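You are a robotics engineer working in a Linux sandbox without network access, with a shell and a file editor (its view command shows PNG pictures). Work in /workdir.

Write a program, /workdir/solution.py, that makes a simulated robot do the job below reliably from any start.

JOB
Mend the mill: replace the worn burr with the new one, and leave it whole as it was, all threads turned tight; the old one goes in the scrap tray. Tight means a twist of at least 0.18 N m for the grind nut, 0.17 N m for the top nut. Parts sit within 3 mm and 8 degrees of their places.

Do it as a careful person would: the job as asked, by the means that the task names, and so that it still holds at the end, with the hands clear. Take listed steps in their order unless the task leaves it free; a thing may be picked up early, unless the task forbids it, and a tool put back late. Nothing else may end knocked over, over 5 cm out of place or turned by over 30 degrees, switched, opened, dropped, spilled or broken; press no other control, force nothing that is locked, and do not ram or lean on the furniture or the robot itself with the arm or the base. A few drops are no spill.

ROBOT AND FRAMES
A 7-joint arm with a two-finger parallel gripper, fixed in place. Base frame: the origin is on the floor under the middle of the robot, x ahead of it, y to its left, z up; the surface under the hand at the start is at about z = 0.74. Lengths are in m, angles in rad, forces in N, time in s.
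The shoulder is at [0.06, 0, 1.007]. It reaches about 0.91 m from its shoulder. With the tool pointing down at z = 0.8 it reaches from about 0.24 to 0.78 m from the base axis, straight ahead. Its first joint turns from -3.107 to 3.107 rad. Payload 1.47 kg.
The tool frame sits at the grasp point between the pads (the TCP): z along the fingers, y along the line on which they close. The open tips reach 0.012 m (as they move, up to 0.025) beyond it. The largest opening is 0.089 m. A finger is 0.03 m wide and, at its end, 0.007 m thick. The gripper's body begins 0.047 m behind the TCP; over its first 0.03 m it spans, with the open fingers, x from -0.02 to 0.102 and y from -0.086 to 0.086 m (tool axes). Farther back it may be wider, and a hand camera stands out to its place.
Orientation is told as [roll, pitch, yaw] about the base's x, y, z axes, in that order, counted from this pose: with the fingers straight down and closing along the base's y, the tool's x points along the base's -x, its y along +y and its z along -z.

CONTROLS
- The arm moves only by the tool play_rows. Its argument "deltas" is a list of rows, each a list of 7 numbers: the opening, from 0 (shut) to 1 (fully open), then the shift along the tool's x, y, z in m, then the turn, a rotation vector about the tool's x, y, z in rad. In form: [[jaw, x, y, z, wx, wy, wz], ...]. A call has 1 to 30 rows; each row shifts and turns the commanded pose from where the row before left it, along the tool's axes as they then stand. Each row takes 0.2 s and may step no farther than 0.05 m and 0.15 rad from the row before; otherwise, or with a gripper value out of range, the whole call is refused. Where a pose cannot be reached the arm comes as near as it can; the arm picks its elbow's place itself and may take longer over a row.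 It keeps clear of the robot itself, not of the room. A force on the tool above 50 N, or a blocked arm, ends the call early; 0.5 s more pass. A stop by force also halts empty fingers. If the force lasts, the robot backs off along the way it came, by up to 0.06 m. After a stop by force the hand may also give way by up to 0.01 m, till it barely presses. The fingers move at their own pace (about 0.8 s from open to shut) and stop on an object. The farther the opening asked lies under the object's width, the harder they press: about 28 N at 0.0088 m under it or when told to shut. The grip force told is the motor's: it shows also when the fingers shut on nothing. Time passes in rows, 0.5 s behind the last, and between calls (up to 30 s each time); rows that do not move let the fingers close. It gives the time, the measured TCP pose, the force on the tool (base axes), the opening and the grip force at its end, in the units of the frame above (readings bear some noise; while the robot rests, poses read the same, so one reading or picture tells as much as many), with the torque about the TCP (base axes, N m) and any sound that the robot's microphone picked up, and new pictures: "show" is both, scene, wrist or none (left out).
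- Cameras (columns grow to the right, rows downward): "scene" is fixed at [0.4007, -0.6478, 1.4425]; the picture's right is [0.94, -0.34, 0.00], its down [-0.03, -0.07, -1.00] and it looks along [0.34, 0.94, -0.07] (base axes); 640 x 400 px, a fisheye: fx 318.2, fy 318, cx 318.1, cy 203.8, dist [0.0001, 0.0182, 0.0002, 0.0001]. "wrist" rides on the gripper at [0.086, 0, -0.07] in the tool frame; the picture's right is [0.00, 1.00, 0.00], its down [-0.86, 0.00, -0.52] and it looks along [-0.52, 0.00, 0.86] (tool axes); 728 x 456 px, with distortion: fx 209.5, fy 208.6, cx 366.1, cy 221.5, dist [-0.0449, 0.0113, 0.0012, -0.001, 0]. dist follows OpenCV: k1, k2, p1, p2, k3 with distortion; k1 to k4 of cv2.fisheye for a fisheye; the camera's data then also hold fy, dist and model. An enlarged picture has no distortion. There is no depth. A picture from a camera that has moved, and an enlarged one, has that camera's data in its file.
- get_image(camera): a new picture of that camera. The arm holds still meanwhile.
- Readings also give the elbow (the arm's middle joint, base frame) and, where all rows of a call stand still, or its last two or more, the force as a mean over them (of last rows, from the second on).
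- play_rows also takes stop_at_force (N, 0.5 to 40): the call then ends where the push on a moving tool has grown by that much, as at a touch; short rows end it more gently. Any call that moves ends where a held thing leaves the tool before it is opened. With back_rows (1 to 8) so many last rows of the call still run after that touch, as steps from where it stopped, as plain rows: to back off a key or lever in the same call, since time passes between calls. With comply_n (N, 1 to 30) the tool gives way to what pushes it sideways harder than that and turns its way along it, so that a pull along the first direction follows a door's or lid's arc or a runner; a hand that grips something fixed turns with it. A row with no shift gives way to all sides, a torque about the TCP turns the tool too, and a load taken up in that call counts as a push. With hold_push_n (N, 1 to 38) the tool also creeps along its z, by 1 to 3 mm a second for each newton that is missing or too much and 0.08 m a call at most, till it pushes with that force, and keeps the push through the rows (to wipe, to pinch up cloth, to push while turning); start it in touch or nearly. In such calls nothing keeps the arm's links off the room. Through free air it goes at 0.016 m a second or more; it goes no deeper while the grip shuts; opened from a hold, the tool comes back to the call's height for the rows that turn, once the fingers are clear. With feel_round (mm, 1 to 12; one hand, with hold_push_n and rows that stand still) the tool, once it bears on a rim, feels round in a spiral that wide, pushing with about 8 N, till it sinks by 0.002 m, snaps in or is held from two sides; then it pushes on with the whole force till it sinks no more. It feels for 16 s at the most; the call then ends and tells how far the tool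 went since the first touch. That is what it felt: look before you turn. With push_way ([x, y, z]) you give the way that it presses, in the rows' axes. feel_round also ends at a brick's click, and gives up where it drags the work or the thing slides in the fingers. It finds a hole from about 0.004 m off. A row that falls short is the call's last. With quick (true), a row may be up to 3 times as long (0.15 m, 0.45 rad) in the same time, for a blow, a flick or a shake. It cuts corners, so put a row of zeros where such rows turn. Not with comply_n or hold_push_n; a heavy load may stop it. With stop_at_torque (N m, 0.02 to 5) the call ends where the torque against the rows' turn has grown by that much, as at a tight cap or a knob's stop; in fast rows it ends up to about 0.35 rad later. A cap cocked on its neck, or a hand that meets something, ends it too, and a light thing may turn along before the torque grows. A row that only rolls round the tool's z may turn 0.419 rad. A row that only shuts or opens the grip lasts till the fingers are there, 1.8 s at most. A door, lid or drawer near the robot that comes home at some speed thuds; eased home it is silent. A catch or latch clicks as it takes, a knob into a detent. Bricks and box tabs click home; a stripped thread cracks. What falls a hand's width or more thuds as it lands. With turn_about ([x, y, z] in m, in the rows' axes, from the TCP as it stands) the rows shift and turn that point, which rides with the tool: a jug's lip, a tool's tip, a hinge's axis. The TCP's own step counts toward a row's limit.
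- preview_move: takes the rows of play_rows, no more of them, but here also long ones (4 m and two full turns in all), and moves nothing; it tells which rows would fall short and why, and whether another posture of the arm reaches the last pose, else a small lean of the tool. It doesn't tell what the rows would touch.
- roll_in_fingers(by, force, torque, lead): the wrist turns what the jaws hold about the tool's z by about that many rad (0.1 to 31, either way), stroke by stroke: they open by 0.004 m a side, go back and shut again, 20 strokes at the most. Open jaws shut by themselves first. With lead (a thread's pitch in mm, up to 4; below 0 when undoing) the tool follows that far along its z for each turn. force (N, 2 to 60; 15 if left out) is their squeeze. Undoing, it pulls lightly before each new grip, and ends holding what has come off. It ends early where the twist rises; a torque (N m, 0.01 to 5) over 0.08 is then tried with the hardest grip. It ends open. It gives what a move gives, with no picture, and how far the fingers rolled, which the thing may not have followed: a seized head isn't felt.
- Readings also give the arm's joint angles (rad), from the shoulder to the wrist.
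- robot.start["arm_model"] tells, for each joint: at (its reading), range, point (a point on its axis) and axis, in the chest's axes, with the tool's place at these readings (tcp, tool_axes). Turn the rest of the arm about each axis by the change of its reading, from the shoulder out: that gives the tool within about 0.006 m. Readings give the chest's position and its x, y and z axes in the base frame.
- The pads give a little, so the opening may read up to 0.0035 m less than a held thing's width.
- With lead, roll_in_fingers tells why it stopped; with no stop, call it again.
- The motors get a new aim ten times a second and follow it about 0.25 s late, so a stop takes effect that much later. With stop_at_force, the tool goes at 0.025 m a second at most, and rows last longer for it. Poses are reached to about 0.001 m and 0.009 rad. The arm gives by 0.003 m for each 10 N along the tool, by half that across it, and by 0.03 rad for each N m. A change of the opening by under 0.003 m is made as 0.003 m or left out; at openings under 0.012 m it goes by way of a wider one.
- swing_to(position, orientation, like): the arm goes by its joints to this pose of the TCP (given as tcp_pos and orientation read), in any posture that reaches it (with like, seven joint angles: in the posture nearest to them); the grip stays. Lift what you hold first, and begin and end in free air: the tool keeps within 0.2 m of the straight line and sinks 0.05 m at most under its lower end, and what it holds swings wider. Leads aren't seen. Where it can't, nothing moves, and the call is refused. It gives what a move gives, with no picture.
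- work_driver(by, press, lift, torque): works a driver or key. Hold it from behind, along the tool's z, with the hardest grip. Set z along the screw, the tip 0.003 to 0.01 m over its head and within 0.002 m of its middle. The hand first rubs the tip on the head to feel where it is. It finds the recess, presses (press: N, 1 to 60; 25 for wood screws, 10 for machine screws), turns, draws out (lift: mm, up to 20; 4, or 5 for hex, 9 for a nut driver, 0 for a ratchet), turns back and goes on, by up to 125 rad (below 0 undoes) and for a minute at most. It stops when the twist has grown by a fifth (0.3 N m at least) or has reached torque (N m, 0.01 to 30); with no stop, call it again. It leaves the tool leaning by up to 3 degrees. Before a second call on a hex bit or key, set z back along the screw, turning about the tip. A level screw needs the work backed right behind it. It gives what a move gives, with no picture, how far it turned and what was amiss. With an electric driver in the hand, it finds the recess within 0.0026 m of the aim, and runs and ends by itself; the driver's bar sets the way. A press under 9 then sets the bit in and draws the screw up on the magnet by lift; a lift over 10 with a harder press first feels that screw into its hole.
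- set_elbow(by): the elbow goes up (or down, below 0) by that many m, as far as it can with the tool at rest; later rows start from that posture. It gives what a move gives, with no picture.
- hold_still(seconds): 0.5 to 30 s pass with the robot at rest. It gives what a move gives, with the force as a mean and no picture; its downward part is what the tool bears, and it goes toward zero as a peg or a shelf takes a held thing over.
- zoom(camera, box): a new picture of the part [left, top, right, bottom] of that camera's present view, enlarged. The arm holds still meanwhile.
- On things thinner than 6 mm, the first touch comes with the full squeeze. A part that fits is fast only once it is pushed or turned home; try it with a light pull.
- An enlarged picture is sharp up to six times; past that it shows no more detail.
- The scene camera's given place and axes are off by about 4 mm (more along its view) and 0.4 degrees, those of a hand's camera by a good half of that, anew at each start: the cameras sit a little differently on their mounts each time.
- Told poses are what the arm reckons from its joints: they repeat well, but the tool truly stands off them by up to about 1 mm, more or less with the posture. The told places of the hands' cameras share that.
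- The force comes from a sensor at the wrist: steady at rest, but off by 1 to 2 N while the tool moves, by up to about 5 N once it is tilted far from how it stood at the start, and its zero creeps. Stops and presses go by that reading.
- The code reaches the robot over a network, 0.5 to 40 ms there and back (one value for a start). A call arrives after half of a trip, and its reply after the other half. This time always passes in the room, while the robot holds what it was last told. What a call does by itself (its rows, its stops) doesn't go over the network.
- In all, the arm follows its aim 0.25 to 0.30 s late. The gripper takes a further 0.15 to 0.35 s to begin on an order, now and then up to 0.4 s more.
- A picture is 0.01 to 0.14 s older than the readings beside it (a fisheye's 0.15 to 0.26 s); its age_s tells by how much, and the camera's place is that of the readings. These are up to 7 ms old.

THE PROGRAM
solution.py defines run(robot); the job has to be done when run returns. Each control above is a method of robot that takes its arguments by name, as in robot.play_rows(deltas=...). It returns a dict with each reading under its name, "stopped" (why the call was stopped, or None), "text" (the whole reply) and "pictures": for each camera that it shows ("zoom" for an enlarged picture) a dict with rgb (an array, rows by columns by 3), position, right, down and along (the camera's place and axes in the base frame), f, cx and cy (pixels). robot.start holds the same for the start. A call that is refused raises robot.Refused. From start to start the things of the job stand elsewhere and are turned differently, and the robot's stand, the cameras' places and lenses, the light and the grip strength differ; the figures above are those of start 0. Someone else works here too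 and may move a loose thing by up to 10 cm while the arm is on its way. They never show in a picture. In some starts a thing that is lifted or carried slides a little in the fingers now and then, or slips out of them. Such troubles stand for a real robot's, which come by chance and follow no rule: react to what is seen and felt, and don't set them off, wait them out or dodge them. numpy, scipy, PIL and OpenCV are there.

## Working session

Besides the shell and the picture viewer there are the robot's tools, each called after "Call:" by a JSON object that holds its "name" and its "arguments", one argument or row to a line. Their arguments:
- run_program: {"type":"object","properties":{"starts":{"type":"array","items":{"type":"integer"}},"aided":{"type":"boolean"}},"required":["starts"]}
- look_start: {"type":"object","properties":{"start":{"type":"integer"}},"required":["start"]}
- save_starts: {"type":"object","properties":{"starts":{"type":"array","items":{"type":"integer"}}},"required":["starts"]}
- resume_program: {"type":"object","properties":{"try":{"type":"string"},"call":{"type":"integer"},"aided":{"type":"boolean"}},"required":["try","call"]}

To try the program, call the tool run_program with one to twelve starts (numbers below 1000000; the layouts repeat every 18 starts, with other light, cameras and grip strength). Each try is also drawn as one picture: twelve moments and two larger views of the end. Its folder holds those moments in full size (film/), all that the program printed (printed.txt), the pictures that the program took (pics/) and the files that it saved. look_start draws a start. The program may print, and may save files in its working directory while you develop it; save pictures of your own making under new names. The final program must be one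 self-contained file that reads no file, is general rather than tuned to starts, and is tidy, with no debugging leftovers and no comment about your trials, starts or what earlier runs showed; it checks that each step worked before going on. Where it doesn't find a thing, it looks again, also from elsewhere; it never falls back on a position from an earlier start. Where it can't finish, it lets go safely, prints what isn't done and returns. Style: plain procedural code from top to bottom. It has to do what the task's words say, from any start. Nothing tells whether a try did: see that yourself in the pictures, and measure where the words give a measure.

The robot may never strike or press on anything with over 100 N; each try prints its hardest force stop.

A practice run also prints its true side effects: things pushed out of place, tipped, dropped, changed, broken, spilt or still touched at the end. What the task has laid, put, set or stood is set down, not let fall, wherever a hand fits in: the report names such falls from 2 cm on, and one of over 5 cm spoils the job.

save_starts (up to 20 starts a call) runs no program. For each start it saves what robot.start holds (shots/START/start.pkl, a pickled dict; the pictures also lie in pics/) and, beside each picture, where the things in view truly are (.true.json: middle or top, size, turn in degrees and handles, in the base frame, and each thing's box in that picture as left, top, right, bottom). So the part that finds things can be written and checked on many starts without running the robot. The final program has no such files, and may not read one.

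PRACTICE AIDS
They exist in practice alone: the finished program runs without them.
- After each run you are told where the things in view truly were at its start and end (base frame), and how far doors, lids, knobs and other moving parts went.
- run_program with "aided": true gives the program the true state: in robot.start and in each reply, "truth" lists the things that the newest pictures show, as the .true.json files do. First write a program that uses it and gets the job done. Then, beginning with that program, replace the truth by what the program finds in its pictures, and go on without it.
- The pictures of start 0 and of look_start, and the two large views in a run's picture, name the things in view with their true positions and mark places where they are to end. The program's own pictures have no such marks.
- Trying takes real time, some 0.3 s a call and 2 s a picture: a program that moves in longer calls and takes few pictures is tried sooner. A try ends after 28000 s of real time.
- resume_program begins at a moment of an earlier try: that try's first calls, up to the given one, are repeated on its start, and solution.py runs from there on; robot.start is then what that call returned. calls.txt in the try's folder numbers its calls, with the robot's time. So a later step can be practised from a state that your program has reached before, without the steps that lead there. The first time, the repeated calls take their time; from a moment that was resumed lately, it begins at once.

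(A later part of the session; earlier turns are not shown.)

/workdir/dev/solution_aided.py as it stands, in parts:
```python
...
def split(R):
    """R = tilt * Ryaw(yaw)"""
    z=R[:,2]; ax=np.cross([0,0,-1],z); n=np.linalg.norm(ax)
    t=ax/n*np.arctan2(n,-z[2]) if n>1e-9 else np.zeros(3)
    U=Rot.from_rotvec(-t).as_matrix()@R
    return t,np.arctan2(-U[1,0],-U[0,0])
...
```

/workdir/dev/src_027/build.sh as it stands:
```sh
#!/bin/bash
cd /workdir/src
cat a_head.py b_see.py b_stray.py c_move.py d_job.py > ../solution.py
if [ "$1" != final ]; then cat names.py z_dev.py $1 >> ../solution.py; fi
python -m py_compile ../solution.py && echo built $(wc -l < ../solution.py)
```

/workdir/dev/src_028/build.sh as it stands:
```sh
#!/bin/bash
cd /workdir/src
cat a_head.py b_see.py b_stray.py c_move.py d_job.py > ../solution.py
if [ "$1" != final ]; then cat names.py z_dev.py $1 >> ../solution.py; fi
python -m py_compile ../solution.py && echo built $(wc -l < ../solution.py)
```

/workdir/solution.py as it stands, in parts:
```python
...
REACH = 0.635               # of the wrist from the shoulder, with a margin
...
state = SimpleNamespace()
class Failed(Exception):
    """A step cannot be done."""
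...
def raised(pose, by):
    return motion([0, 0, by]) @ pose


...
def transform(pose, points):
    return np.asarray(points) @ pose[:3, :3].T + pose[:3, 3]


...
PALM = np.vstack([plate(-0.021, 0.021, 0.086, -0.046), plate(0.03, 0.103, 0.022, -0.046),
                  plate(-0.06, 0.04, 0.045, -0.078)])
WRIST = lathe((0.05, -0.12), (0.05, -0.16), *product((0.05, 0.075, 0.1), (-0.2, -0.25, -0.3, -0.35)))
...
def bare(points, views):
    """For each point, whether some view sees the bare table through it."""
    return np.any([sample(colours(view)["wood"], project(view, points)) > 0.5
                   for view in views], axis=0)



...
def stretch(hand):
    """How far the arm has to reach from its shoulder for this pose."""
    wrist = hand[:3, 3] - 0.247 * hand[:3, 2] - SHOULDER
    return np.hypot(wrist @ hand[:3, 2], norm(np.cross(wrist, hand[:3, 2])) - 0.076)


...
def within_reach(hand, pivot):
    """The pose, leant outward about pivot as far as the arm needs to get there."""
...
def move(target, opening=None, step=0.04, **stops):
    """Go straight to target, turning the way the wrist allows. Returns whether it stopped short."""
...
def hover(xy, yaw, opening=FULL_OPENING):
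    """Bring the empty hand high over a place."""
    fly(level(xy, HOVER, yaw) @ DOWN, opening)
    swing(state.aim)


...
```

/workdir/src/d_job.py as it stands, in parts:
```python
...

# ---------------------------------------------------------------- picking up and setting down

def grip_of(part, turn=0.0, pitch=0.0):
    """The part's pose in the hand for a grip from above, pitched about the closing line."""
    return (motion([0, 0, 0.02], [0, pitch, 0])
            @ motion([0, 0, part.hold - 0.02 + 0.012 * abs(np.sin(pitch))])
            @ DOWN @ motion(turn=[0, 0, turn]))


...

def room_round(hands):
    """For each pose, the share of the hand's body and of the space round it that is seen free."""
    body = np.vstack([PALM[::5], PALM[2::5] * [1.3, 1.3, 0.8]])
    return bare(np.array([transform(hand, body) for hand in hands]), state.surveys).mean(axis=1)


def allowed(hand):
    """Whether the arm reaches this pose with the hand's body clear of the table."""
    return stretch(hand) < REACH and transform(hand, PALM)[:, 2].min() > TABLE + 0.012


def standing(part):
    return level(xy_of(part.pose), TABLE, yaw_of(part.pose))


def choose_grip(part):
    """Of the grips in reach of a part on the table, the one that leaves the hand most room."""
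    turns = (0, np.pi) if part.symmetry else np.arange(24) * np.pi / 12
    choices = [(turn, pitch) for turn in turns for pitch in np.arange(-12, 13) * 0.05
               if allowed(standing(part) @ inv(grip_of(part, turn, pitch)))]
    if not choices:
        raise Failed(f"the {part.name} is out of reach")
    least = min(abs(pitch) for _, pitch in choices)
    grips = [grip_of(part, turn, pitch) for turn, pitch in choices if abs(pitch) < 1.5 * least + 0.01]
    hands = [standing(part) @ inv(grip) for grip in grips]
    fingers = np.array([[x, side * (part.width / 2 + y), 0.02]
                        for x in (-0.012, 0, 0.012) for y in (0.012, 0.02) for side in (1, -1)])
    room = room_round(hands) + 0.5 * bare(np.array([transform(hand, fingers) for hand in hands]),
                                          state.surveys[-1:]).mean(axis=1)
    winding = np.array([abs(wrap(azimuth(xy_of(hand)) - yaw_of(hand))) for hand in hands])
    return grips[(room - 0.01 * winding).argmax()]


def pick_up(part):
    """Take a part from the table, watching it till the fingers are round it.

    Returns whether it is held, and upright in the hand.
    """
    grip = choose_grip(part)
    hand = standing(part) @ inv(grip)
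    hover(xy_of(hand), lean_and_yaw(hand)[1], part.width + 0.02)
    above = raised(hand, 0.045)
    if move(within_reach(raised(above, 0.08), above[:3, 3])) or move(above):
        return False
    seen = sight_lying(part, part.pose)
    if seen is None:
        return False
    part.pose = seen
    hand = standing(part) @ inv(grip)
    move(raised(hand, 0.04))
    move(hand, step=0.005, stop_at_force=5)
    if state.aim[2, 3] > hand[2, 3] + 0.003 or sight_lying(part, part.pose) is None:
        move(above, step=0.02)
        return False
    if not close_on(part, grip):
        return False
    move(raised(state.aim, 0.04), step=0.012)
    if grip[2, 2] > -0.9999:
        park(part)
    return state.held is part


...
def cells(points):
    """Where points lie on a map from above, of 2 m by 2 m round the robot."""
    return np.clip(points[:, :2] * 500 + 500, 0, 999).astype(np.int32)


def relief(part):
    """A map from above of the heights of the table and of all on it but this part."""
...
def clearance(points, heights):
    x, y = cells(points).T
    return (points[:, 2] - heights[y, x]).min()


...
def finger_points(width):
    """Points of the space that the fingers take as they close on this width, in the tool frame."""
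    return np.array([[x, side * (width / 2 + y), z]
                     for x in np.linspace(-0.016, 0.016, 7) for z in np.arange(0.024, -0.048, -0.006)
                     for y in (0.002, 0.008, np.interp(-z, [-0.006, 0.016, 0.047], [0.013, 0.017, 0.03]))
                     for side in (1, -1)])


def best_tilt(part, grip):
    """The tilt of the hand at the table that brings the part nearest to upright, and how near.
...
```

```bash
cd /workdir; sed -n 365,455p src/d_job.py; cat src/b_stray.py
```

```text
        go_over(spot, side)
        views.append(take_picture())
    return views


def inspect(part, spots, anchor):
    """Look closely for a part near the spots. Returns its likeliest pose and how well it shows."""
    floor = floor_at(spots[0])
    middle = level(np.mean(spots, axis=0), floor + 0.01)
    radius = norm(corners_of(part, motion(-anchor)), axis=1).max() + np.ptp(spots, axis=0).max() / 2
    views = from_three_sides(xy_of(middle), lambda: zoom(middle, ring(radius, 0), 0.015))
    pose, merit = find_attitude(views, part, spots, anchor)
    if part is GRIND_NUT:
        pose = right_way_round(views, pose)
    lowest = corners_of(part, pose)[:, 2].min()
    return resting(part, pose, max(lowest, floor)), merit if lowest > floor - 0.012 else 0


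def find_fallen(part):
    """The pose of a part that lies anyhow: by its colours, or else by its edges on the mill."""
    for place in places_round(xy_of(part.pose), (0.35,)):
        for spot, anchor in patches(from_three_sides(place, look), part, place)[:3]:
            pose, merit = inspect(part, [spot], anchor)
            if merit > 0.25:
                return pose
    pose, merit = inspect(part, xy_of(state.mill) + ring(0.028, 0, 24)[:, :2],
                          middle_of(pieces_of(part)))
    if merit < 0.08:
        raise Failed(f"the {part.name} was not found")
    return pose


def cells(points):
    """Where points lie on a map from above, of 2 m by 2 m round the robot."""
    return np.clip(points[:, :2] * 500 + 500, 0, 999).astype(np.int32)


def relief(part):
    """A map from above of the heights of the table and of all on it but this part."""
    pieces = [transform(state.mill, lathe((0.007, SHAFT_TOP - RIM)))]
    pieces += [transform(thing.pose, piece) for thing in PARTS + [TRAY] if thing is not part
               for piece in pieces_of(thing)]
    pieces.sort(key=lambda corners: corners[:, 2].max())
    heights = np.full((1000, 1000), TABLE)
    for corners in [transform(state.mill, piece) for piece in MILL_PIECES + HOPPER_STEPS] + pieces:
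        cv2.fillConvexPoly(heights, cv2.convexHull(cells(corners)), corners[:, 2].max())
    return heights


def clearance(points, heights):
    x, y = cells(points).T
    return (points[:, 2] - heights[y, x]).min()


@cache
def finger_points(width):
    """Points of the space that the fingers take as they close on this width, in the tool frame."""
    return np.array([[x, side * (width / 2 + y), z]
                     for x in np.linspace(-0.016, 0.016, 7) for z in np.arange(0.024, -0.048, -0.006)
                     for y in (0.002, 0.008, np.interp(-z, [-0.006, 0.016, 0.047], [0.013, 0.017, 0.03]))
                     for side in (1, -1)])


def best_tilt(part, grip):
    """The tilt of the hand at the table that brings the part nearest to upright, and how near.

    A long part is not stood on its end.
    """
    poses = TILTS @ grip
    merits = poses[:, 2, 2] - (2 * abs(poses[:, 2, 0]) if part.symmetry else 0)
    return TILTS[merits.argmax()], merits.max()


def grips_by_merit(part):
    """Grips on a fallen part: first those that right it well, with the hand over bare table."""
    choices = []
    for rank, handle in enumerate(part.handles):
        skews = (0,) if handle.turns is ANY_WAY else (0, 0.3, -0.3)
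        for turn, pitch, skew in product(handle.turns, np.arange(-31, 32) * 0.1, skews):
            grip = (motion(turn=[skew, 0, 0]) @ motion(turn=[0, pitch, 0]) @ DOWN
                    @ motion(turn=turn) @ motion(-handle.middle))
            up = (part.pose @ inv(grip))[2]
            if abs(up[1]) < 0.55 and up[2] < -0.65:
                cost = 0.3 * rank + 0.1 * abs(up[0]) + abs(up[1]) + 2 * abs(skew)
                choices.append((best_tilt(part, grip)[1] - cost, grip, handle))
    room = room_round([part.pose @ inv(grip) for _, grip, _ in choices])
    return sorted([(merit + 0.5 * free - 8 * (abs(x) + z), motion([x, 0, z]) @ grip, handle)
                   for (merit, grip, handle), free in zip(choices, room)
                   for x in (-0.01, -0.005, 0, 0.005, 0.01) for z in handle.depths],
                  key=lambda choice: -choice[0])



# ---------------------------------------------------------------- seeing a part that lies anyhow

def pieces_of(thing):
    return [piece for pieces in thing.body.values() for piece in pieces]


def corners_of(thing, pose):
    return transform(pose, np.vstack(pieces_of(thing)))


def middle_of(pieces):
    return (np.vstack(pieces).min(axis=0) + np.vstack(pieces).max(axis=0)) / 2


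def resting(thing, pose, z):
    """The pose, raised or lowered till the thing's lowest point is at height z."""
    return raised(pose, z - corners_of(thing, pose)[:, 2].min())


def floor_at(places):
    return np.where(norm(places - xy_of(state.mill), axis=-1) < 0.06, HOPPER_FLOOR, TABLE)


def silhouette(view, pose, pieces):
    mask = np.zeros(view.rgb.shape[:2], np.uint8)
    for corners in pieces:
        pixels = 16 * project(view, transform(pose, corners))
        cv2.fillConvexPoly(mask, cv2.convexHull(pixels.astype(np.int32)), 1, shift=4)
    return mask


def clues(view, part, shrink=1):
    """A view with maps of how far each pixel speaks for a colour of the part, or for an edge.

    Where another thing may show that colour, a pixel speaks neither for nor against it.
    """
    hidden = silhouette(view, state.mill, MILL_PIECES)
    hopper = silhouette(view, state.mill, [lathe((0.056, 0))])
    for other in PARTS:
        if other is not part:
            covered = silhouette(view, other.pose, pieces_of(other))
            hidden, hopper = hidden | covered, hopper & (1 - covered)
    maps = {}
    for colour in part.body:
        unclear = hidden if colour == "grey" else hidden - hopper
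        maps[colour] = (colours(view)[colour] - 0.4) * (1 - cv2.dilate(unclear, np.ones((5, 5))))
    size = (view.rgb.shape[1] // shrink, view.rgb.shape[0] // shrink)
    maps = {name: cv2.resize(image, size, interpolation=cv2.INTER_AREA)
            for name, image in {**maps, "edge": np.log(view.rgb + 12)}.items()}
    maps["edge"] = ramp(norm(np.gradient(maps["edge"], axis=(0, 1)), axis=(0, 3)), 0.03, 0.16) - 0.3
    scale = np.divide(size, view.rgb.shape[1::-1])
    return SimpleNamespace(camera=view.camera, dist=view.dist, focal=view.focal * scale,
                           centre=(view.centre + 0.5) * scale - 0.5, colours=maps, rgb=maps["edge"])


def blurred(view):
    maps = {name: cv2.GaussianBlur(image, (0, 0), 4) for name, image in view.colours.items()}
    return SimpleNamespace(**{**vars(view), "colours": maps})


def patches(views, part, spot):
    """Patches near spot with a colour of the part and of about its size, the nearest first.

    Each is given as its place and the point of the part that would be there.
    """
    cell, found = 0.003, []
    axis = np.arange(-100, 101) * cell
    places = np.stack(np.meshgrid(axis, axis), axis=-1) + spot
    points = np.dstack([places, floor_at(places) + 0.01])
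    off_wall = abs(norm(places - xy_of(state.mill), axis=-1) - 0.067) > 0.008
    views = [clues(view, part) for view in views]
    for colour, pieces in part.body.items():
        shown = sum(sample(view.colours[colour], project(view, points)) for view in views) > 0.3
        _, _, stats, middles = cv2.connectedComponentsWithStats((shown & off_wall).astype(np.uint8))
        sizes = stats[:, 4] * cell ** 2 / np.ptp(np.vstack(pieces), axis=0)[:2].prod()
        found += [(places[0, 0] + cell * middle, middle_of(pieces))
                  for middle, size in zip(middles, sizes) if 0.2 < size < 3]
    return sorted(found, key=lambda patch: norm(patch[0] - spot))


def agreement(views, part, pose):
    """How well the pixels that the part would cover, and its edges, speak for it."""
    total = 0.0
    for view in views:
        covered = 0
        for colour, pieces in part.body.items():
            mask = silhouette(view, pose, pieces)
            total += view.colours[colour][mask > covered].sum()
            covered |= mask
        outline = covered > cv2.erode(covered, cv2.getStructuringElement(cv2.MORPH_CROSS, (3, 3)))
        from_above = transform(inv(pose), eye_of(view)[:3, 3])[2] > 0
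        face = transform(pose, (part.edges if from_above else ring(part.bore, 0, 24))[:, :3])
        edge = view.colours["edge"]
        total += 2 * edge[outline].sum() + 100 * sample(edge, project(view, face)).mean()
    return total


def prominence(views, part, pose):
    """The agreement for each pixel that the part covers, less if its colours go on round it."""
    masks = [silhouette(view, pose, pieces_of(part)) for view in views]
    margins = [cv2.dilate(mask, np.ones((13, 13))) > cv2.dilate(mask, np.ones((5, 5)))
               for mask in masks]
    spill = sum(view.colours[colour][margin].clip(0).sum()
                for view, margin in zip(views, margins) for colour in part.body)
    return agreement(views, part, pose) / (np.sum(masks) + 100) - 2 * spill / (np.sum(margins) + 1)


def fit_body(views, part, start, anchor, rounds):
    """Shift a pose, and turn it about a point of the part, till it agrees best with the views."""
    def moved(change):
        return motion(0.005 * change[:3]) @ turned(start, 0.25 * change[3:], transform(start, anchor))

    found = minimize(lambda change: -agreement(views, part, moved(change)), np.zeros(6),
                     method="Nelder-Mead",
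                     options=dict(maxfev=rounds, initial_simplex=np.eye(7, 6) - 1 / 7))
    return moved(found.x)


def find_attitude(views, part, spots, anchor):
    """The pose of a part that lies anyhow, its anchor near one of the spots, and its prominence."""
    views = [clues(view, part, 3) for view in views]
    soft = [blurred(view) for view in views]
    rolls = np.arange(6) * np.pi / 3 if part.symmetry else np.arange(5) * np.pi / 4
    attitudes = [level((0, 0), 0, yaw) @ motion(turn=[roll, 0, 0]) @ motion(-anchor)
                 for roll in rolls
                 for yaw in np.arange(24 if part.symmetry or 0 < roll < np.pi else 1) * np.pi / 12]
    poses = [level(spot, 0) @ resting(part, attitude, z) for spot in spots for attitude in attitudes
             for z in ((TABLE,) if floor_at(spot) == TABLE else (HOPPER_FLOOR, RIM))]
    for stage, keep, rounds in ((soft, 24, 80), (views, 8, 200), (views, 4, 300)):
        poses.sort(key=lambda pose: -agreement(stage, part, pose))
        poses = [fit_body(stage, part, pose, anchor, rounds) for pose in poses[:keep]]
    pose = max(poses, key=lambda pose: agreement(views, part, pose))
    return pose, prominence(views, part, pose)


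def plain_bore(view, pose):
    """Whether the grind nut at this pose shows its top, rather than its countersunk underside."""
    slack = [0.002, 0.002, 0.002, 0.05, 0.05, 1e-6]
    plain, sunk = (fit(view, edges, pose, slack)[1] for edges in (GRIND_NUT.edges, COUNTERSUNK_EDGES))
    return plain > sunk + 0.12


def right_way_round(views, pose):
    """The grind nut's pose or the flipped one: by the face that shows, else by how it lay before."""
    twins = [pose, pose @ motion([0, 0, 0.012], [np.pi, 0, 0])]
    down, up = sorted(twins, key=lambda twin: twin[2, 2])
    if up[2, 2] > 0.5:
        return up if sum(plain_bore(view, up) for view in views) > 1 else down
    return max(twins, key=lambda twin: twin[:3, 2] @ GRIND_NUT.pose[:3, 2])
```

```bash
cd /workdir; cat src/b_see.py src/z_dev.py src/x_slip.py src/names.py
```

```text
# ---------------------------------------------------------------- seeing

def view_of(picture):
    """A picture with its lens and the pose that is told for its camera."""
    camera = np.eye(4)
    camera[:3, :3] = Rotation.from_matrix(
        np.transpose([picture["right"], picture["down"], picture["along"]])).as_matrix()
    camera[:3, 3] = picture["position"]
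    return SimpleNamespace(
        camera=camera, dist=picture.get("dist"), colours=None,
        focal=np.array([picture["f"], picture.get("fy", picture["f"])]),
        centre=np.array([picture["cx"], picture["cy"]]),
        rgb=cv2.GaussianBlur(np.asarray(picture["rgb"], np.float32), (0, 0), 0.7))


def eye_of(view):
    """The camera's pose, corrected for the way it sits on its mount."""
    return view.camera @ state.mount


def project(view, points):
    """Pixels of points; those outside the lens's field land far off the picture."""
    local = transform(inv(eye_of(view)), points)
    x, y = (np.clip(local[..., k] / np.maximum(local[..., 2], 1e-4), -4, 4) for k in (0, 1))
    if view.dist is not None:
        k1, k2, p1, p2 = view.dist[:4]
        r2 = np.minimum(x * x + y * y, 6)
        gain = 1 + k1 * r2 + k2 * r2 * r2
        x, y = (x * gain + 2 * p1 * x * y + p2 * (r2 + 2 * x * x),
                y * gain + 2 * p2 * x * y + p1 * (r2 + 2 * y * y))
    return np.stack([x, y], axis=-1) * view.focal + view.centre


def sample(image, pixels, mode="constant"):
    return map_coordinates(image, [pixels[..., 1], pixels[..., 0]], order=1, mode=mode)


def ramp(values, low, high):
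    return np.clip((values - low) / (high - low), 0, 1)


def colours(view):
    """Maps from 0 to 1 of the colours that matter, judged against the table's wood."""
    if view.colours is None:
        red, green, blue = np.log(view.rgb + 12).transpose(2, 0, 1)
        tones = np.stack([green - red, blue - red, (red + green + blue) / 3])
        warm = (abs(tones[0] + 0.25) < 0.2) & (abs(tones[1] + 0.7) < 0.35) & (tones[2] > 3.8)
        wood = np.median(tones[:, warm] if warm.any() else tones.reshape(3, -1), axis=1)
        green, blue, light = tones - wood[:, None, None]
        grey = ramp(blue, 0.24, 0.36) * ramp(green, -0.05, 0.05)
        dark = grey * ramp(light, -0.35, -0.65)
        iron = grey * ramp(light, -0.3, -0.5)
        red = ramp(green, -0.32, -0.45)
        brown = ramp(green, -0.06, -0.14)
        rust = ramp(green - 0.35 * blue, -0.02, -0.045) * ramp(light, -0.1, -0.3) * (1 - red)
        brass = ramp(blue, -0.10, -0.28) * ramp(green, -0.3, -0.18)
        view.colours = dict(grey=grey, dark=dark, pale=grey - dark, iron=iron, red=red, brown=brown,
                            rust=rust, brass=brass, light=np.clip(light, -1.2, 0),
                            wood=1 - np.max([grey, brown, brass], axis=0))
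    return view.colours


def match(views, look, around, z, half, yaws=(0.0,), cell=0.002):
    """Where within half of around a thing standing at height z looks most like look.

    Returns the pose and its score (about 1 for a full match), a mean over the views.
    """
    margin = int(max(norm(points[:, :2], axis=1).max() for _, _, points in look) / cell) + 2
    size = 2 * int(half / cell) + 1
    axis = (np.arange(size + 2 * margin) - margin - size // 2) * cell
    x, y = np.meshgrid(around[0] + axis, around[1] + axis, indexing="ij")
    scores = np.zeros((len(yaws), size, size), np.float32)
    for colour, weight, points in look:
        for height in np.unique(points[:, 2]):
            plane = np.stack([x, y, np.full_like(x, z + height)], axis=-1)
            layer = np.mean([sample(colours(view)[colour], project(view, plane))
                             for view in views], axis=0) * weight / len(points)
            for score, yaw in zip(scores, yaws):
                shifts = transform(level((0, 0), 0, yaw), points[points[:, 2] == height, :3])
                for i, j in np.round(shifts[:, :2] / cell).astype(int) + margin:
                    score += layer[i:i + size, j:j + size]
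    smooth = scores + gaussian_filter(scores, 2, mode=("wrap", "nearest", "nearest"))
    k, i, j = np.unravel_index(smooth.argmax(), scores.shape)
    return level(around + axis[[i + margin, j + margin]], z, yaws[k]), float(scores[k, i, j])


def find_edges(view, points, normals, reach, darkening):
    """The strongest edge within reach of each point along its normal, and its contrast.

    With darkening, only edges count that get darker along the normal.
    """
    offsets = np.linspace(-reach, reach, 33)
    pixels = project(view, points[:, None] + normals[:, None] * offsets[:, None])
    profile = np.stack([sample(view.rgb[..., k], pixels, "nearest") for k in range(3)], axis=-1)
    slope = gaussian_filter1d(profile, 1.5, axis=1, order=1, mode="nearest")
    slope = -slope.sum(axis=-1) if darkening else norm(slope, axis=-1)
    peak = np.clip(slope.argmax(axis=1), 1, 31)
    rows = np.arange(len(points))
    before, top, after = (slope[rows, peak + k] for k in (-1, 0, 1))
    fraction = np.clip(0.5 * (before - after) / np.minimum(before - 2 * top + after, -1e-6), -1, 1)
    step = profile[rows, np.minimum(peak + 6, 32)] - profile[rows, np.maximum(peak - 6, 0)]
    contrast = norm(step, axis=1) / (norm(profile[rows, peak], axis=1) + 30)
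    seen = ((pixels > 1) & (pixels < np.array(view.rgb.shape[1::-1]) - 2)).all(axis=(1, 2))
    found = points + normals * (offsets[peak] + fraction * reach / 16)[:, None]
    return found, contrast * seen * (abs(peak - 16) < 15)


def fit(view, edges, start, slack, reach=0.003, darkening=False):
    """Move a pose from start till its edges lie on those of the picture.

    slack is how far it may well be off: three shifts and three turns in its own axes.
    Returns the pose and the share of the edges that the picture bears out.
    """
    eye = eye_of(view)[:3, 3]
    pixel = norm(start[:3, 3] - eye) / view.focal[0]
    change = np.zeros(6)

    def moved(change):
        return start @ motion(*np.split(change * slack, 2))

    def misfit(change):
        return (planes * (transform(moved(change), edges[:, :3]) - eye)).sum(axis=1)

    def residuals(change):
        return np.concatenate([weights * np.arcsinh(misfit(change) / scale), change])

    for width in (reach, reach / 2, reach / 4, reach / 4):
        width = max(width, 4 * pixel)
        pose = moved(change)
        normals = edges[:, 3:] @ pose[:3, :3].T
        found, contrast = find_edges(view, transform(pose, edges[:, :3]), normals, width, darkening)
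        planes = np.cross(found - eye, np.cross(pose[:3, 2], normals))
        planes /= norm(planes, axis=1, keepdims=True)
        scale = width / 10
        weights = ramp(contrast, 0.02, 0.1)
        for _ in range(4):
            change = least_squares(residuals, change, method="lm", max_nfev=20).x
            weights = ramp(contrast, 0.02, 0.1) / np.hypot(1, (misfit(change) / scale / 2) ** 2)
    close = abs(misfit(change)) < max(0.00015, 0.7 * pixel)
    return moved(change), float(np.mean(close & (contrast > 0.04)))


def best_fit(view, edges, starts, slack):
    return max((fit(view, edges, start, slack) for start in starts), key=lambda found: found[1])


def look():
    """A whole picture from the wrist. Where it shows bare table is kept in mind."""
    view = view_of(state.robot.get_image(camera="wrist")["pictures"]["wrist"])
    state.surveys.append(SimpleNamespace(**{
        **vars(view), "rgb": None, "colours": {"wood": colours(view)["wood"]}}))
    return view


def zoom(pose, edges, margin):
    """An enlarged picture, with the arm at rest, of edges that are expected at pose."""
    note(state.robot.hold_still(seconds=0.5))
    lens = SimpleNamespace(**{**vars(state.lens), "camera": measured() @ state.lens.camera})
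    points = transform(pose, edges[:, :3])
    pixels = project(lens, points[:, None] + ring(margin, 0, 8)[:, :3]).reshape(-1, 2)
    size = np.array(lens.rgb.shape[1::-1])
    low, high = np.clip(pixels.min(axis=0), 0, size), np.clip(pixels.max(axis=0), 0, size)
    half = np.maximum((high - low) / 2, 38)
    middle = np.clip((low + high) / 2, half, size - half)
    box = [int(value) for value in (*(middle - half), *(middle + half))]
    return view_of(state.robot.zoom(camera="wrist", box=box)["pictures"]["zoom"])


def bare(points, views):
    """For each point, whether some view sees the bare table through it."""
    return np.any([sample(colours(view)["wood"], project(view, points)) > 0.5
                   for view in views], axis=0)



# ======== development harness (not part of the final program)
import pickle, time, functools
_D=SimpleNamespace(n=0,depth=0,T={},calls=0,tag='')
def _f(x):
    if isinstance(x,SimpleNamespace): return getattr(x,'name','view')
    if isinstance(x,np.ndarray) and x.shape==(4,4):
        up=x if x[2,2]>0 else x@DOWN
        return f'<{x[0,3]:.4f},{x[1,3]:.4f},{x[2,3]:.4f} y{np.degrees(yaw_of(up)):.1f} t{np.degrees(np.arccos(min(1,up[2,2]))):.1f}>'
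    if isinstance(x,np.ndarray): return str(np.round(x,4).tolist()) if x.size<5 else '..'
    if isinstance(x,tuple): return '('+','.join(_f(y) for y in x)+')'
    if isinstance(x,list): return '..'
    if isinstance(x,(float,np.floating)): return f'{x:.4g}'
    return getattr(x,'__name__',str(x))
def _log(*a):
    with open('log.txt','a') as f: print(f"{state.reading['time']:6.1f} c{_D.calls:<4d}"+' '*_D.depth,*a,file=f)
def _truth(name):
    t=_D.T.get({'crank':'mill crank','bridge':'bearing bridge','scrap tray':'mill scrap','mill':'hand coffee mill'}.get(name,name))
    if not t: return ''
    c=np.array(t.get('centre',t.get('top')))
    if name=='crank': c[:2]-=0.044*heading(np.radians(t['yaw']))
    return f" truth {np.round(c[:2],4).tolist()} z{t.get('foot_top_z',[0])[0]} y{t['yaw']} t{t.get('tilt')} (v{t['n']})"
def _wrap(name,quiet):
    fn=globals()[name]
    @functools.wraps(fn)
    def g(*a,**k):
        args=','.join(_f(x) for x in a)
        if not quiet: _log('>',name,args); _D.tag=name+'_'+(getattr(a[0],'name','').replace(' ','') if a else '')
        _D.depth+=1; _D.sup=[]
        try: r=fn(*a,**k)
        except Exception as e:
            _D.depth-=1; _log('!',name,repr(e)); raise
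        _D.depth-=1
        if quiet:
            extra=''
            if name=='sight': extra=f' sup {max(_D.sup):.2f} v{_D.n}'+_truth(a[0].name); args=a[0].name
            if name=='mill_in_place': extra=f' {_f(state.mill)} sup {np.round(_D.sup,2)} v{_D.n}'+_truth('mill')
            if name=='measure_mill_yaw': extra=' '+_f(state.mill)
            if name=='measure_grip': extra=' grip '+_f(inv(grip_of(a[0]))@state.grip if False else state.grip)
            if name=='match': args=a[1][0][0]+f' v{_D.n}'
            if name=='crank_angle': extra=f' deg {np.degrees((r or 0)+yaw_of(state.mill)):.1f} sup {np.round(_D.sup,2)} v{_D.n}'+_truth('crank')
            if name=='calibrate': extra=f' {state.mount[:3,3].round(4)} {Rotation.from_matrix(state.mount[:3,:3]).as_rotvec().round(4)}'
            if name=='comes_free': extra=f" F {state.reading['force']}"
            _log('=',name,args,'->',_f(r)+extra)
        elif r is False: _log('<',name,'FALSE')
        return r
    globals()[name]=g
_fit=fit
def fit(*a,**k):
    r=_fit(*a,**k); _D.sup.append(r[1]); return r
class _Robot:
    def __init__(s,r): s.r=r; s.start=r.start; s.Refused=r.Refused
    def __getattr__(s,name):
        def call(**k):
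            try: r=getattr(s.r,name)(**k)
            except s.r.Refused as e: _log('REFUSED',name,str(e)[:200]); raise
            _D.calls+=1
            for key,c in (r.get('pictures') or {}).items():
                _D.n+=1; c=dict(c); c['png']=cv2.imencode('.png',c.pop('rgb')[...,::-1])[1].tobytes()
                for t in r.get('truth') or []: _D.T[t['name']]={**t,'n':_D.n}
                pickle.dump(dict(tag=_D.tag,cam=c,truth=r.get('truth'),p=state.reading['tcp_pos'],o=state.reading['orientation'],gap=state.reading['finger_gap'],mount=state.mount,mill=getattr(state,'mill',None)),open(f'v{_D.n:03d}_{_D.tag}.pkl','wb'))
            if 'tcp_pos' in r and name!='hold_still':
                heard=[l for l in r['text'].split('\n') if 'heard' in l or 'reach' in l]
                opts={a:b for a,b in k.items() if a.startswith('stop')}
                with open('moves.txt','a') as f: print(f"{r['time']:6.1f} c{_D.calls} {_D.tag} {name} n{len(k.get('deltas',[]))} {opts} p{r['tcp_pos']} o{r['orientation']} F{r['force']} T{r['torque']} gap{r['finger_gap']} q{r['joint angles']} {(r['stopped'] or '')[:60]} {heard}",file=f)
                if heard or (r['stopped'] and not opts): _log('NOTE',r['stopped'],heard,r['tcp_pos'])
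            return r
        return call
for _n in _LOUD.split(): _wrap(_n,False)
for _n in _QUIET.split(): _wrap(_n,True)
_run=run
def run(robot):
    state.reading=robot.start
    try: (globals().get('_experiment') or _run)(_Robot(robot)); _D.tag='end'; look()
    except Exception as e:
        import traceback; _log(traceback.format_exc()); print('EXC',repr(e))
        try:
            state.robot.hold_still(seconds=2); state.held=None
            move(raised(state.aim,max(0,HOVER-state.aim[2,3])),FULL_OPENING); _D.tag='end'; look()
        except Exception as e: pass
    _log('END',*[n+_truth(n) for n in ('mill','crank','top nut','grind nut','bridge','new burr','worn burr','scrap tray')])

import os, json
_n=int(os.getcwd().split('start')[-1]); _rng=np.random.default_rng(_n+_SEED)
_N={'crank':'mill crank','bridge':'bearing bridge'}
_carry=carry; _count={}
def carry(xy,yaw):
    part=state.held; k=_count.get(part.name,0); key=(part.name,part.place)
    if key in _count or _rng.random()>_P.get(part.name,0) or state.reading['time']>_TMAX or norm(xy-xy_of(state.aim))<0.1:
        return _carry(xy,yaw)
    _count[key]=1
    here=xy_of(state.aim@state.grip); way=xy-here; v=way/norm(way)*0.02
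    at=here+way*(_rng.uniform(0.02,0.2) if off_axis(part.pose)<0.05 and _rng.random()<_PMILL else _rng.uniform(0.3,0.9) if off_axis(part.pose)<0.05 else _rng.uniform(0,0.75))
    y0=yaw_of(state.aim@state.grip)
    _carry(at-2*v,y0)
    pose=turned(level(at-2*v,CARRY+0.005,y0),[*_rng.normal(0,0.25,2),0],[*(at-2*v),CARRY])
    move(within_reach(pose@inv(state.grip),pose[:3,3]),step=0.02)
    state.held=None
    if off_axis(pose)<0.1: v=v*0.3
    play([motion([*(v*k),0])@state.aim for k in range(1,5)],part.width+0.012)
    part.pose=state.aim@state.grip; state.held=part; let_go()
    _log('INJECT',part.name,np.round(at,3))
    raise Slipped('injected: '+part.name)
_su=set_upright; _pg=plan_grip; _lg=let_go
def _tt(part):
    t=_D.T.get(_N.get(part.name,part.name)); return t and f"TRUTH {t['centre']} tilt {t.get('tilt')} yaw {t['yaw']} v{t['n']}"
def plan_grip(part):
    r=_pg(part); h=part.pose@inv(r[0])
    _log('PLAN',part.name,'est',np.round(transform(part.pose,middle_of(pieces_of(part))),3),f'tilt {np.degrees(np.arccos(np.clip(part.pose[2,2],-1,1))):.0f}',_tt(part),f'| pitch {np.arcsin(h[2,0]):.2f} lean {np.arcsin(h[2,1]):.2f} w {r[1]} room {r[2]:.4f}')
    return r
def set_upright(part):
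    _log('held gap',state.reading['finger_gap']); _su(part)
    _log('SET',_f(part.pose),'q',state.reading['joint angles'])

_note=note
def note(reading):
    _note(reading)
    if reading['time']>_TEND and _D.tag!='end': _D.tag='end'; raise RuntimeError('time cap')
_LOUD='find_mill study_mill search_table search_from search_shaft pick_up park take_off grip_on_shaft unscrew put_on run_down start_thread tighten refit scrap point_crank handle withdraw recover find_fallen take_fallen set_upright'
_QUIET='match sight mill_in_place calibrate crank_angle crank_error free_spot choose_grip comes_free lift_off feel_down close_on seated inspect plan_grip in_tray'
```

```bash
cd /workdir; cp -r src dev/src_031; python - <<'EOF'
import re
p='src/d_job.py'; s=open(p).read()
# move the room helpers into a section of their own
a=s.index('def cells(points):'); b=s.index('def best_tilt(part, grip):')
helpers=s[a:b]; s=s[:a]+s[b:]
a=s.index('def room_round(hands):'); b=s.index('def standing(part):')
s=s[:a]+s[b:]
room='''def room_round(hands):
    """For each pose, the share of the hand's body and of the space round it that is seen free."""
    body = np.vstack([PALM[::5], PALM[2::5] * [1.3, 1.3, 0.8]])
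    return bare(np.array([transform(hand, body) for hand in hands]), state.surveys).mean(axis=1)


def allowed(hand, width, heights):
    """Whether the arm reaches this pose, with the hand clear of everything on the map."""
    return (stretch(hand) < REACH
            and clearance(transform(hand, np.vstack([PALM, WRIST])), heights) > 0.012
            and clearance(transform(hand, finger_points(width + 0.008)), heights) > -0.003)


'''
mark='# ---------------------------------------------------------------- picking up and setting down\n'
s=s.replace(mark,'# ---------------------------------------------------------------- room for the hand\n\n'+helpers+room+mark)
s=s.replace('''    """Of the grips in reach of a part on the table, the one that leaves the hand most room."""
    turns = (0, np.pi) if part.symmetry else np.arange(24) * np.pi / 12
    choices = [(turn, pitch) for turn in turns for pitch in np.arange(-12, 13) * 0.05
               if allowed(standing(part) @ inv(grip_of(part, turn, pitch)))]
    if not choices:
        raise Failed(f"the {part.name} is out of reach")
''','''    """Of the grips on a part that stands on the table, the one with most room, or None."""
    heights = relief(part)
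    turns = (0, np.pi) if part.symmetry else np.arange(24) * np.pi / 12
    choices = [(turn, pitch) for turn in turns for pitch in np.arange(-12, 13) * 0.05
               if allowed(standing(part) @ inv(grip_of(part, turn, pitch)), part.width, heights)]
    if not choices:
        return None
''')
s=s.replace('''    grip = choose_grip(part)
    hand = standing(part) @ inv(grip)
    hover(''','''    grip = choose_grip(part)
    if grip is None:
        return False
    hand = standing(part) @ inv(grip)
    hover(''')
s=s.replace('''    if move(within_reach(raised(above, 0.08), above[:3, 3])) or move(above):
        return False
''','''    if move(within_reach(raised(above, 0.08), above[:3, 3])) or move(above, stop_at_force=10):
        return False
''')
open(p,'w').write(s)
EOF
cd src; ./build.sh final; cd ..; python -m pyflakes solution.py; awk 'length>100{print FILENAME": "FNR": "length}' solution.py; ls runs | tail -20; cat dev/g8.py | head -60
```

```text
built 1542
solution.py: 159: 102
solution.py: 209: 103
solution.py: 226: 102
solution.py: 229: 101
solution.py: 521: 102
solution.py: 549: 102
solution.py: 554: 101
solution.py: 960: 101
solution.py: 961: 105
solution.py: 1021: 102
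solution.py: 1223: 101
solution.py: 1489: 102
027_start8
027_start9
028_start200
028_start201
028_start202
028_start203
029_start204
029_start205
029_start206
029_start207
029_start208
029_start209
029_start210
029_start211
029_start212
029_start213
029_start214
029_start215
030_start206
031_start206
from g11 import *
import lib
G=lib.__dict__
exec(open('/workdir/src/c_move.py').read()+open('/workdir/src/d_job.py').read(),G)
cs,R=pickle.load(open('/tmp/g11.pkl','rb')); last=None; state.missed=[]
for c,r in zip(cs,R):
    if ' T' not in r[0][0] or (len(sys.argv)>1 and c['name'] not in sys.argv[1:]): continue
    if (c['run'],c['start'])!=last: CACHE.clear(); last=(c['run'],c['start'])
    setup2(c['zoom']); p=PN[c['name']]; ce=np.array(c['truth']['centre']); state.surveys=surveys(dict(files=c['zoom']))
    TRAY.pose=level(xy_of(state.mill)+[0.03,-0.26],TABLE,np.pi/2); floor=float(floor_at(ce[:2])); pose=r[0][3]
    p.pose=resting(p,pose,max(floor,corners_of(p,pose)[:,2].min())); state.missed=[]
    for k in range(2):
      t0=time.time()
      try:
        g,w,room=G['plan_grip'](p); h=p.pose@inv(g); tl,m=G['best_tilt'](p,g); state.missed.append(h)
        s=f"room {room*1000:.1f} w {w} pitch {np.arcsin(h[2,0]):.2f} lean {np.arcsin(h[2,1]):.2f} tcp {inv(g)[:3,3].round(3)*1000} z {h[2,3]-floor:.3f} set pitch {np.arcsin(tl[2,0]):.2f} lean {np.arcsin(tl[2,1]):.2f} left {np.degrees(np.arccos((tl@g)[2,2])):.0f}"
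      except Failed as e: s=str(e)
      print(f"{c['start']:3d} {c['name']:9s} z{ce[2]:.2f} tilt {np.degrees(np.arccos(pose[2,2])):4.0f} {time.time()-t0:.1f}s",s,flush=True)
python3.13: No module named pyflakes
```

```bash
cd /workdir; awk 'length>100{print FILENAME": "FNR": "$0}' src/a_head.py src/b_see.py src/b_stray.py src/c_move.py src/d_job.py; cat > dev/lint.py <<'EOF'
import ast,re,sys,builtins
src=open('/workdir/solution.py').read(); t=ast.parse(src)
names=[n.id for n in ast.walk(t) if isinstance(n,ast.Name) and isinstance(n.ctx,ast.Load)]
top=[]
for n in t.body:
    if isinstance(n,(ast.FunctionDef,ast.ClassDef)): top.append(n.name)
    elif isinstance(n,ast.Assign): top+=[x.id for x in n.targets if isinstance(x,ast.Name)]
    elif isinstance(n,(ast.Import,ast.ImportFrom)): top+=[(a.asname or a.name) for a in n.names]
print('unused top:',[x for x in top if x not in names and x!='run'])
print('dups:',{x for x in top if top.count(x)>1})
for f in ast.walk(t):
    if isinstance(f,ast.FunctionDef):
        st={n.id for n in ast.walk(f) if isinstance(n,ast.Name) and isinstance(n.ctx,ast.Store)}|{a.arg for n in ast.walk(f) if isinstance(n,ast.arguments) for a in n.args+([n.vararg] if n.vararg else [])+([n.kwarg] if n.kwarg else [])}|{n.name for n in ast.walk(f) if isinstance(n,(ast.FunctionDef,ast.ExceptHandler)) and n is not f and n.name}
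        ld={n.id for n in ast.walk(f) if isinstance(n,ast.Name) and isinstance(n.ctx,ast.Load)}
        if st-ld-{'_'}: print('unused local',f.name,st-ld-{'_'})
        if f in t.body:
            und=ld-st-set(top)-set(dir(builtins))
            if und: print('undefined',f.name,und)
            if st&set(top): print('shadow',f.name,st&set(top))
print('long',[i+1 for i,l in enumerate(src.split('\n')) if len(l)>100])
EOF
python dev/lint.py; ls shots | head -30; cat dev/lib.py | head -40
```

```text
src/a_head.py: 159: MILL_PIECES = [block(-0.078, 0.078, 0.078, -0.125, -0.112), block(-0.012, 0.012, 0.086, -0.1, -0.078),
src/a_head.py: 209:           ("grey", -0.6, rails(-0.07, 0.07, 0.018, 0.004)), ("grey", -0.4, ends(0.081, 0.008, 0.004))],
src/a_head.py: 226: # In the tool frame: the undersides of the hand's body and camera, and the space that the wrist needs.
src/a_head.py: 229: WRIST = lathe((0.05, -0.12), (0.05, -0.16), *product((0.05, 0.075, 0.1), (-0.2, -0.25, -0.3, -0.35)))
src/b_stray.py: 113:         return motion(0.005 * change[:3]) @ turned(start, 0.25 * change[3:], transform(start, anchor))
src/b_stray.py: 141:     plain, sunk = (fit(view, edges, pose, slack)[1] for edges in (GRIND_NUT.edges, COUNTERSUNK_EDGES))
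src/b_stray.py: 146:     """The grind nut's pose or the flipped one: by the face that shows, else by how it lay before."""
src/d_job.py: 260:                      for x in np.linspace(-0.016, 0.016, 7) for z in np.arange(0.024, -0.048, -0.006)
src/d_job.py: 261:                      for y in (0.002, 0.008, np.interp(-z, [-0.006, 0.016, 0.047], [0.013, 0.017, 0.03]))
src/d_job.py: 321:     grips = [grip_of(part, turn, pitch) for turn, pitch in choices if abs(pitch) < 1.5 * least + 0.01]
src/d_job.py: 523:     hand = max(hands, key=lambda hand: bare(transform(raised(hand, 0.01), arm), state.surveys).mean()
src/d_job.py: 789:             + [(part, refit) for part in [NEW_BURR] + covers[::-1] if part.place != "mill" or inside])
unused top: []
dups: set()
undefined lathe {'x'}
unused local match {'score'}
shadow match {'look'}
shadow find_attitude {'rolls'}
shadow grips_by_merit {'handle'}
shadow plan_grip {'handle'}
long [159, 209, 226, 229, 521, 549, 554, 960, 961, 1021, 1223, 1489]
0
1
10
11
12
13
14
15
16
17
2
3
4
5
6
7
8
9
import sys,time,re; sys.path.insert(0,'/workdir/dev')
from ds import *
exec(open('/workdir/src/a_head.py').read()+open('/workdir/src/b_see.py').read()+open('/workdir/src/b_stray.py').read())
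np.set_printoptions(precision=2,suppress=True,linewidth=180)
state.mount=np.eye(4)
def sn(f): return int(f.split('/')[-2].split('start')[1])
def get(f):
    d=load(f); state.mount=d['mount']; return d,view_of(d['cam'])
def vf(run,start,n): return glob.glob(f'/workdir/runs/{run:03d}_start{start}/v{n:03d}_*.pkl')[0]
def tpose(t):
    c=np.array(t['centre'][:2]); a=np.radians(t['yaw'])
    if 'crank' in t['name']: c=c-0.044*heading(a)
    return level(c,t['foot_top_z'][0],a)
def hand(d): 
    H=np.eye(4); H[:3,:3]=Rotation.from_euler('xyz',d['o']).as_matrix(); H[:3,3]=d['p']; return H@np.diag([-1.,1,-1,1])
def draw(view,pose,edges,col=(0,255,0),im=None):
    im=np.clip(view.rgb,0,255).astype(np.uint8).copy() if im is None else im
    for p in project(view,transform(pose,edges[:,:3])): cv2.circle(im,(int(p[0]*16),int(p[1]*16)),16,col,-1,cv2.LINE_AA,4)
    return im
def mid(thing): return middle_of(pieces_of(thing))
```

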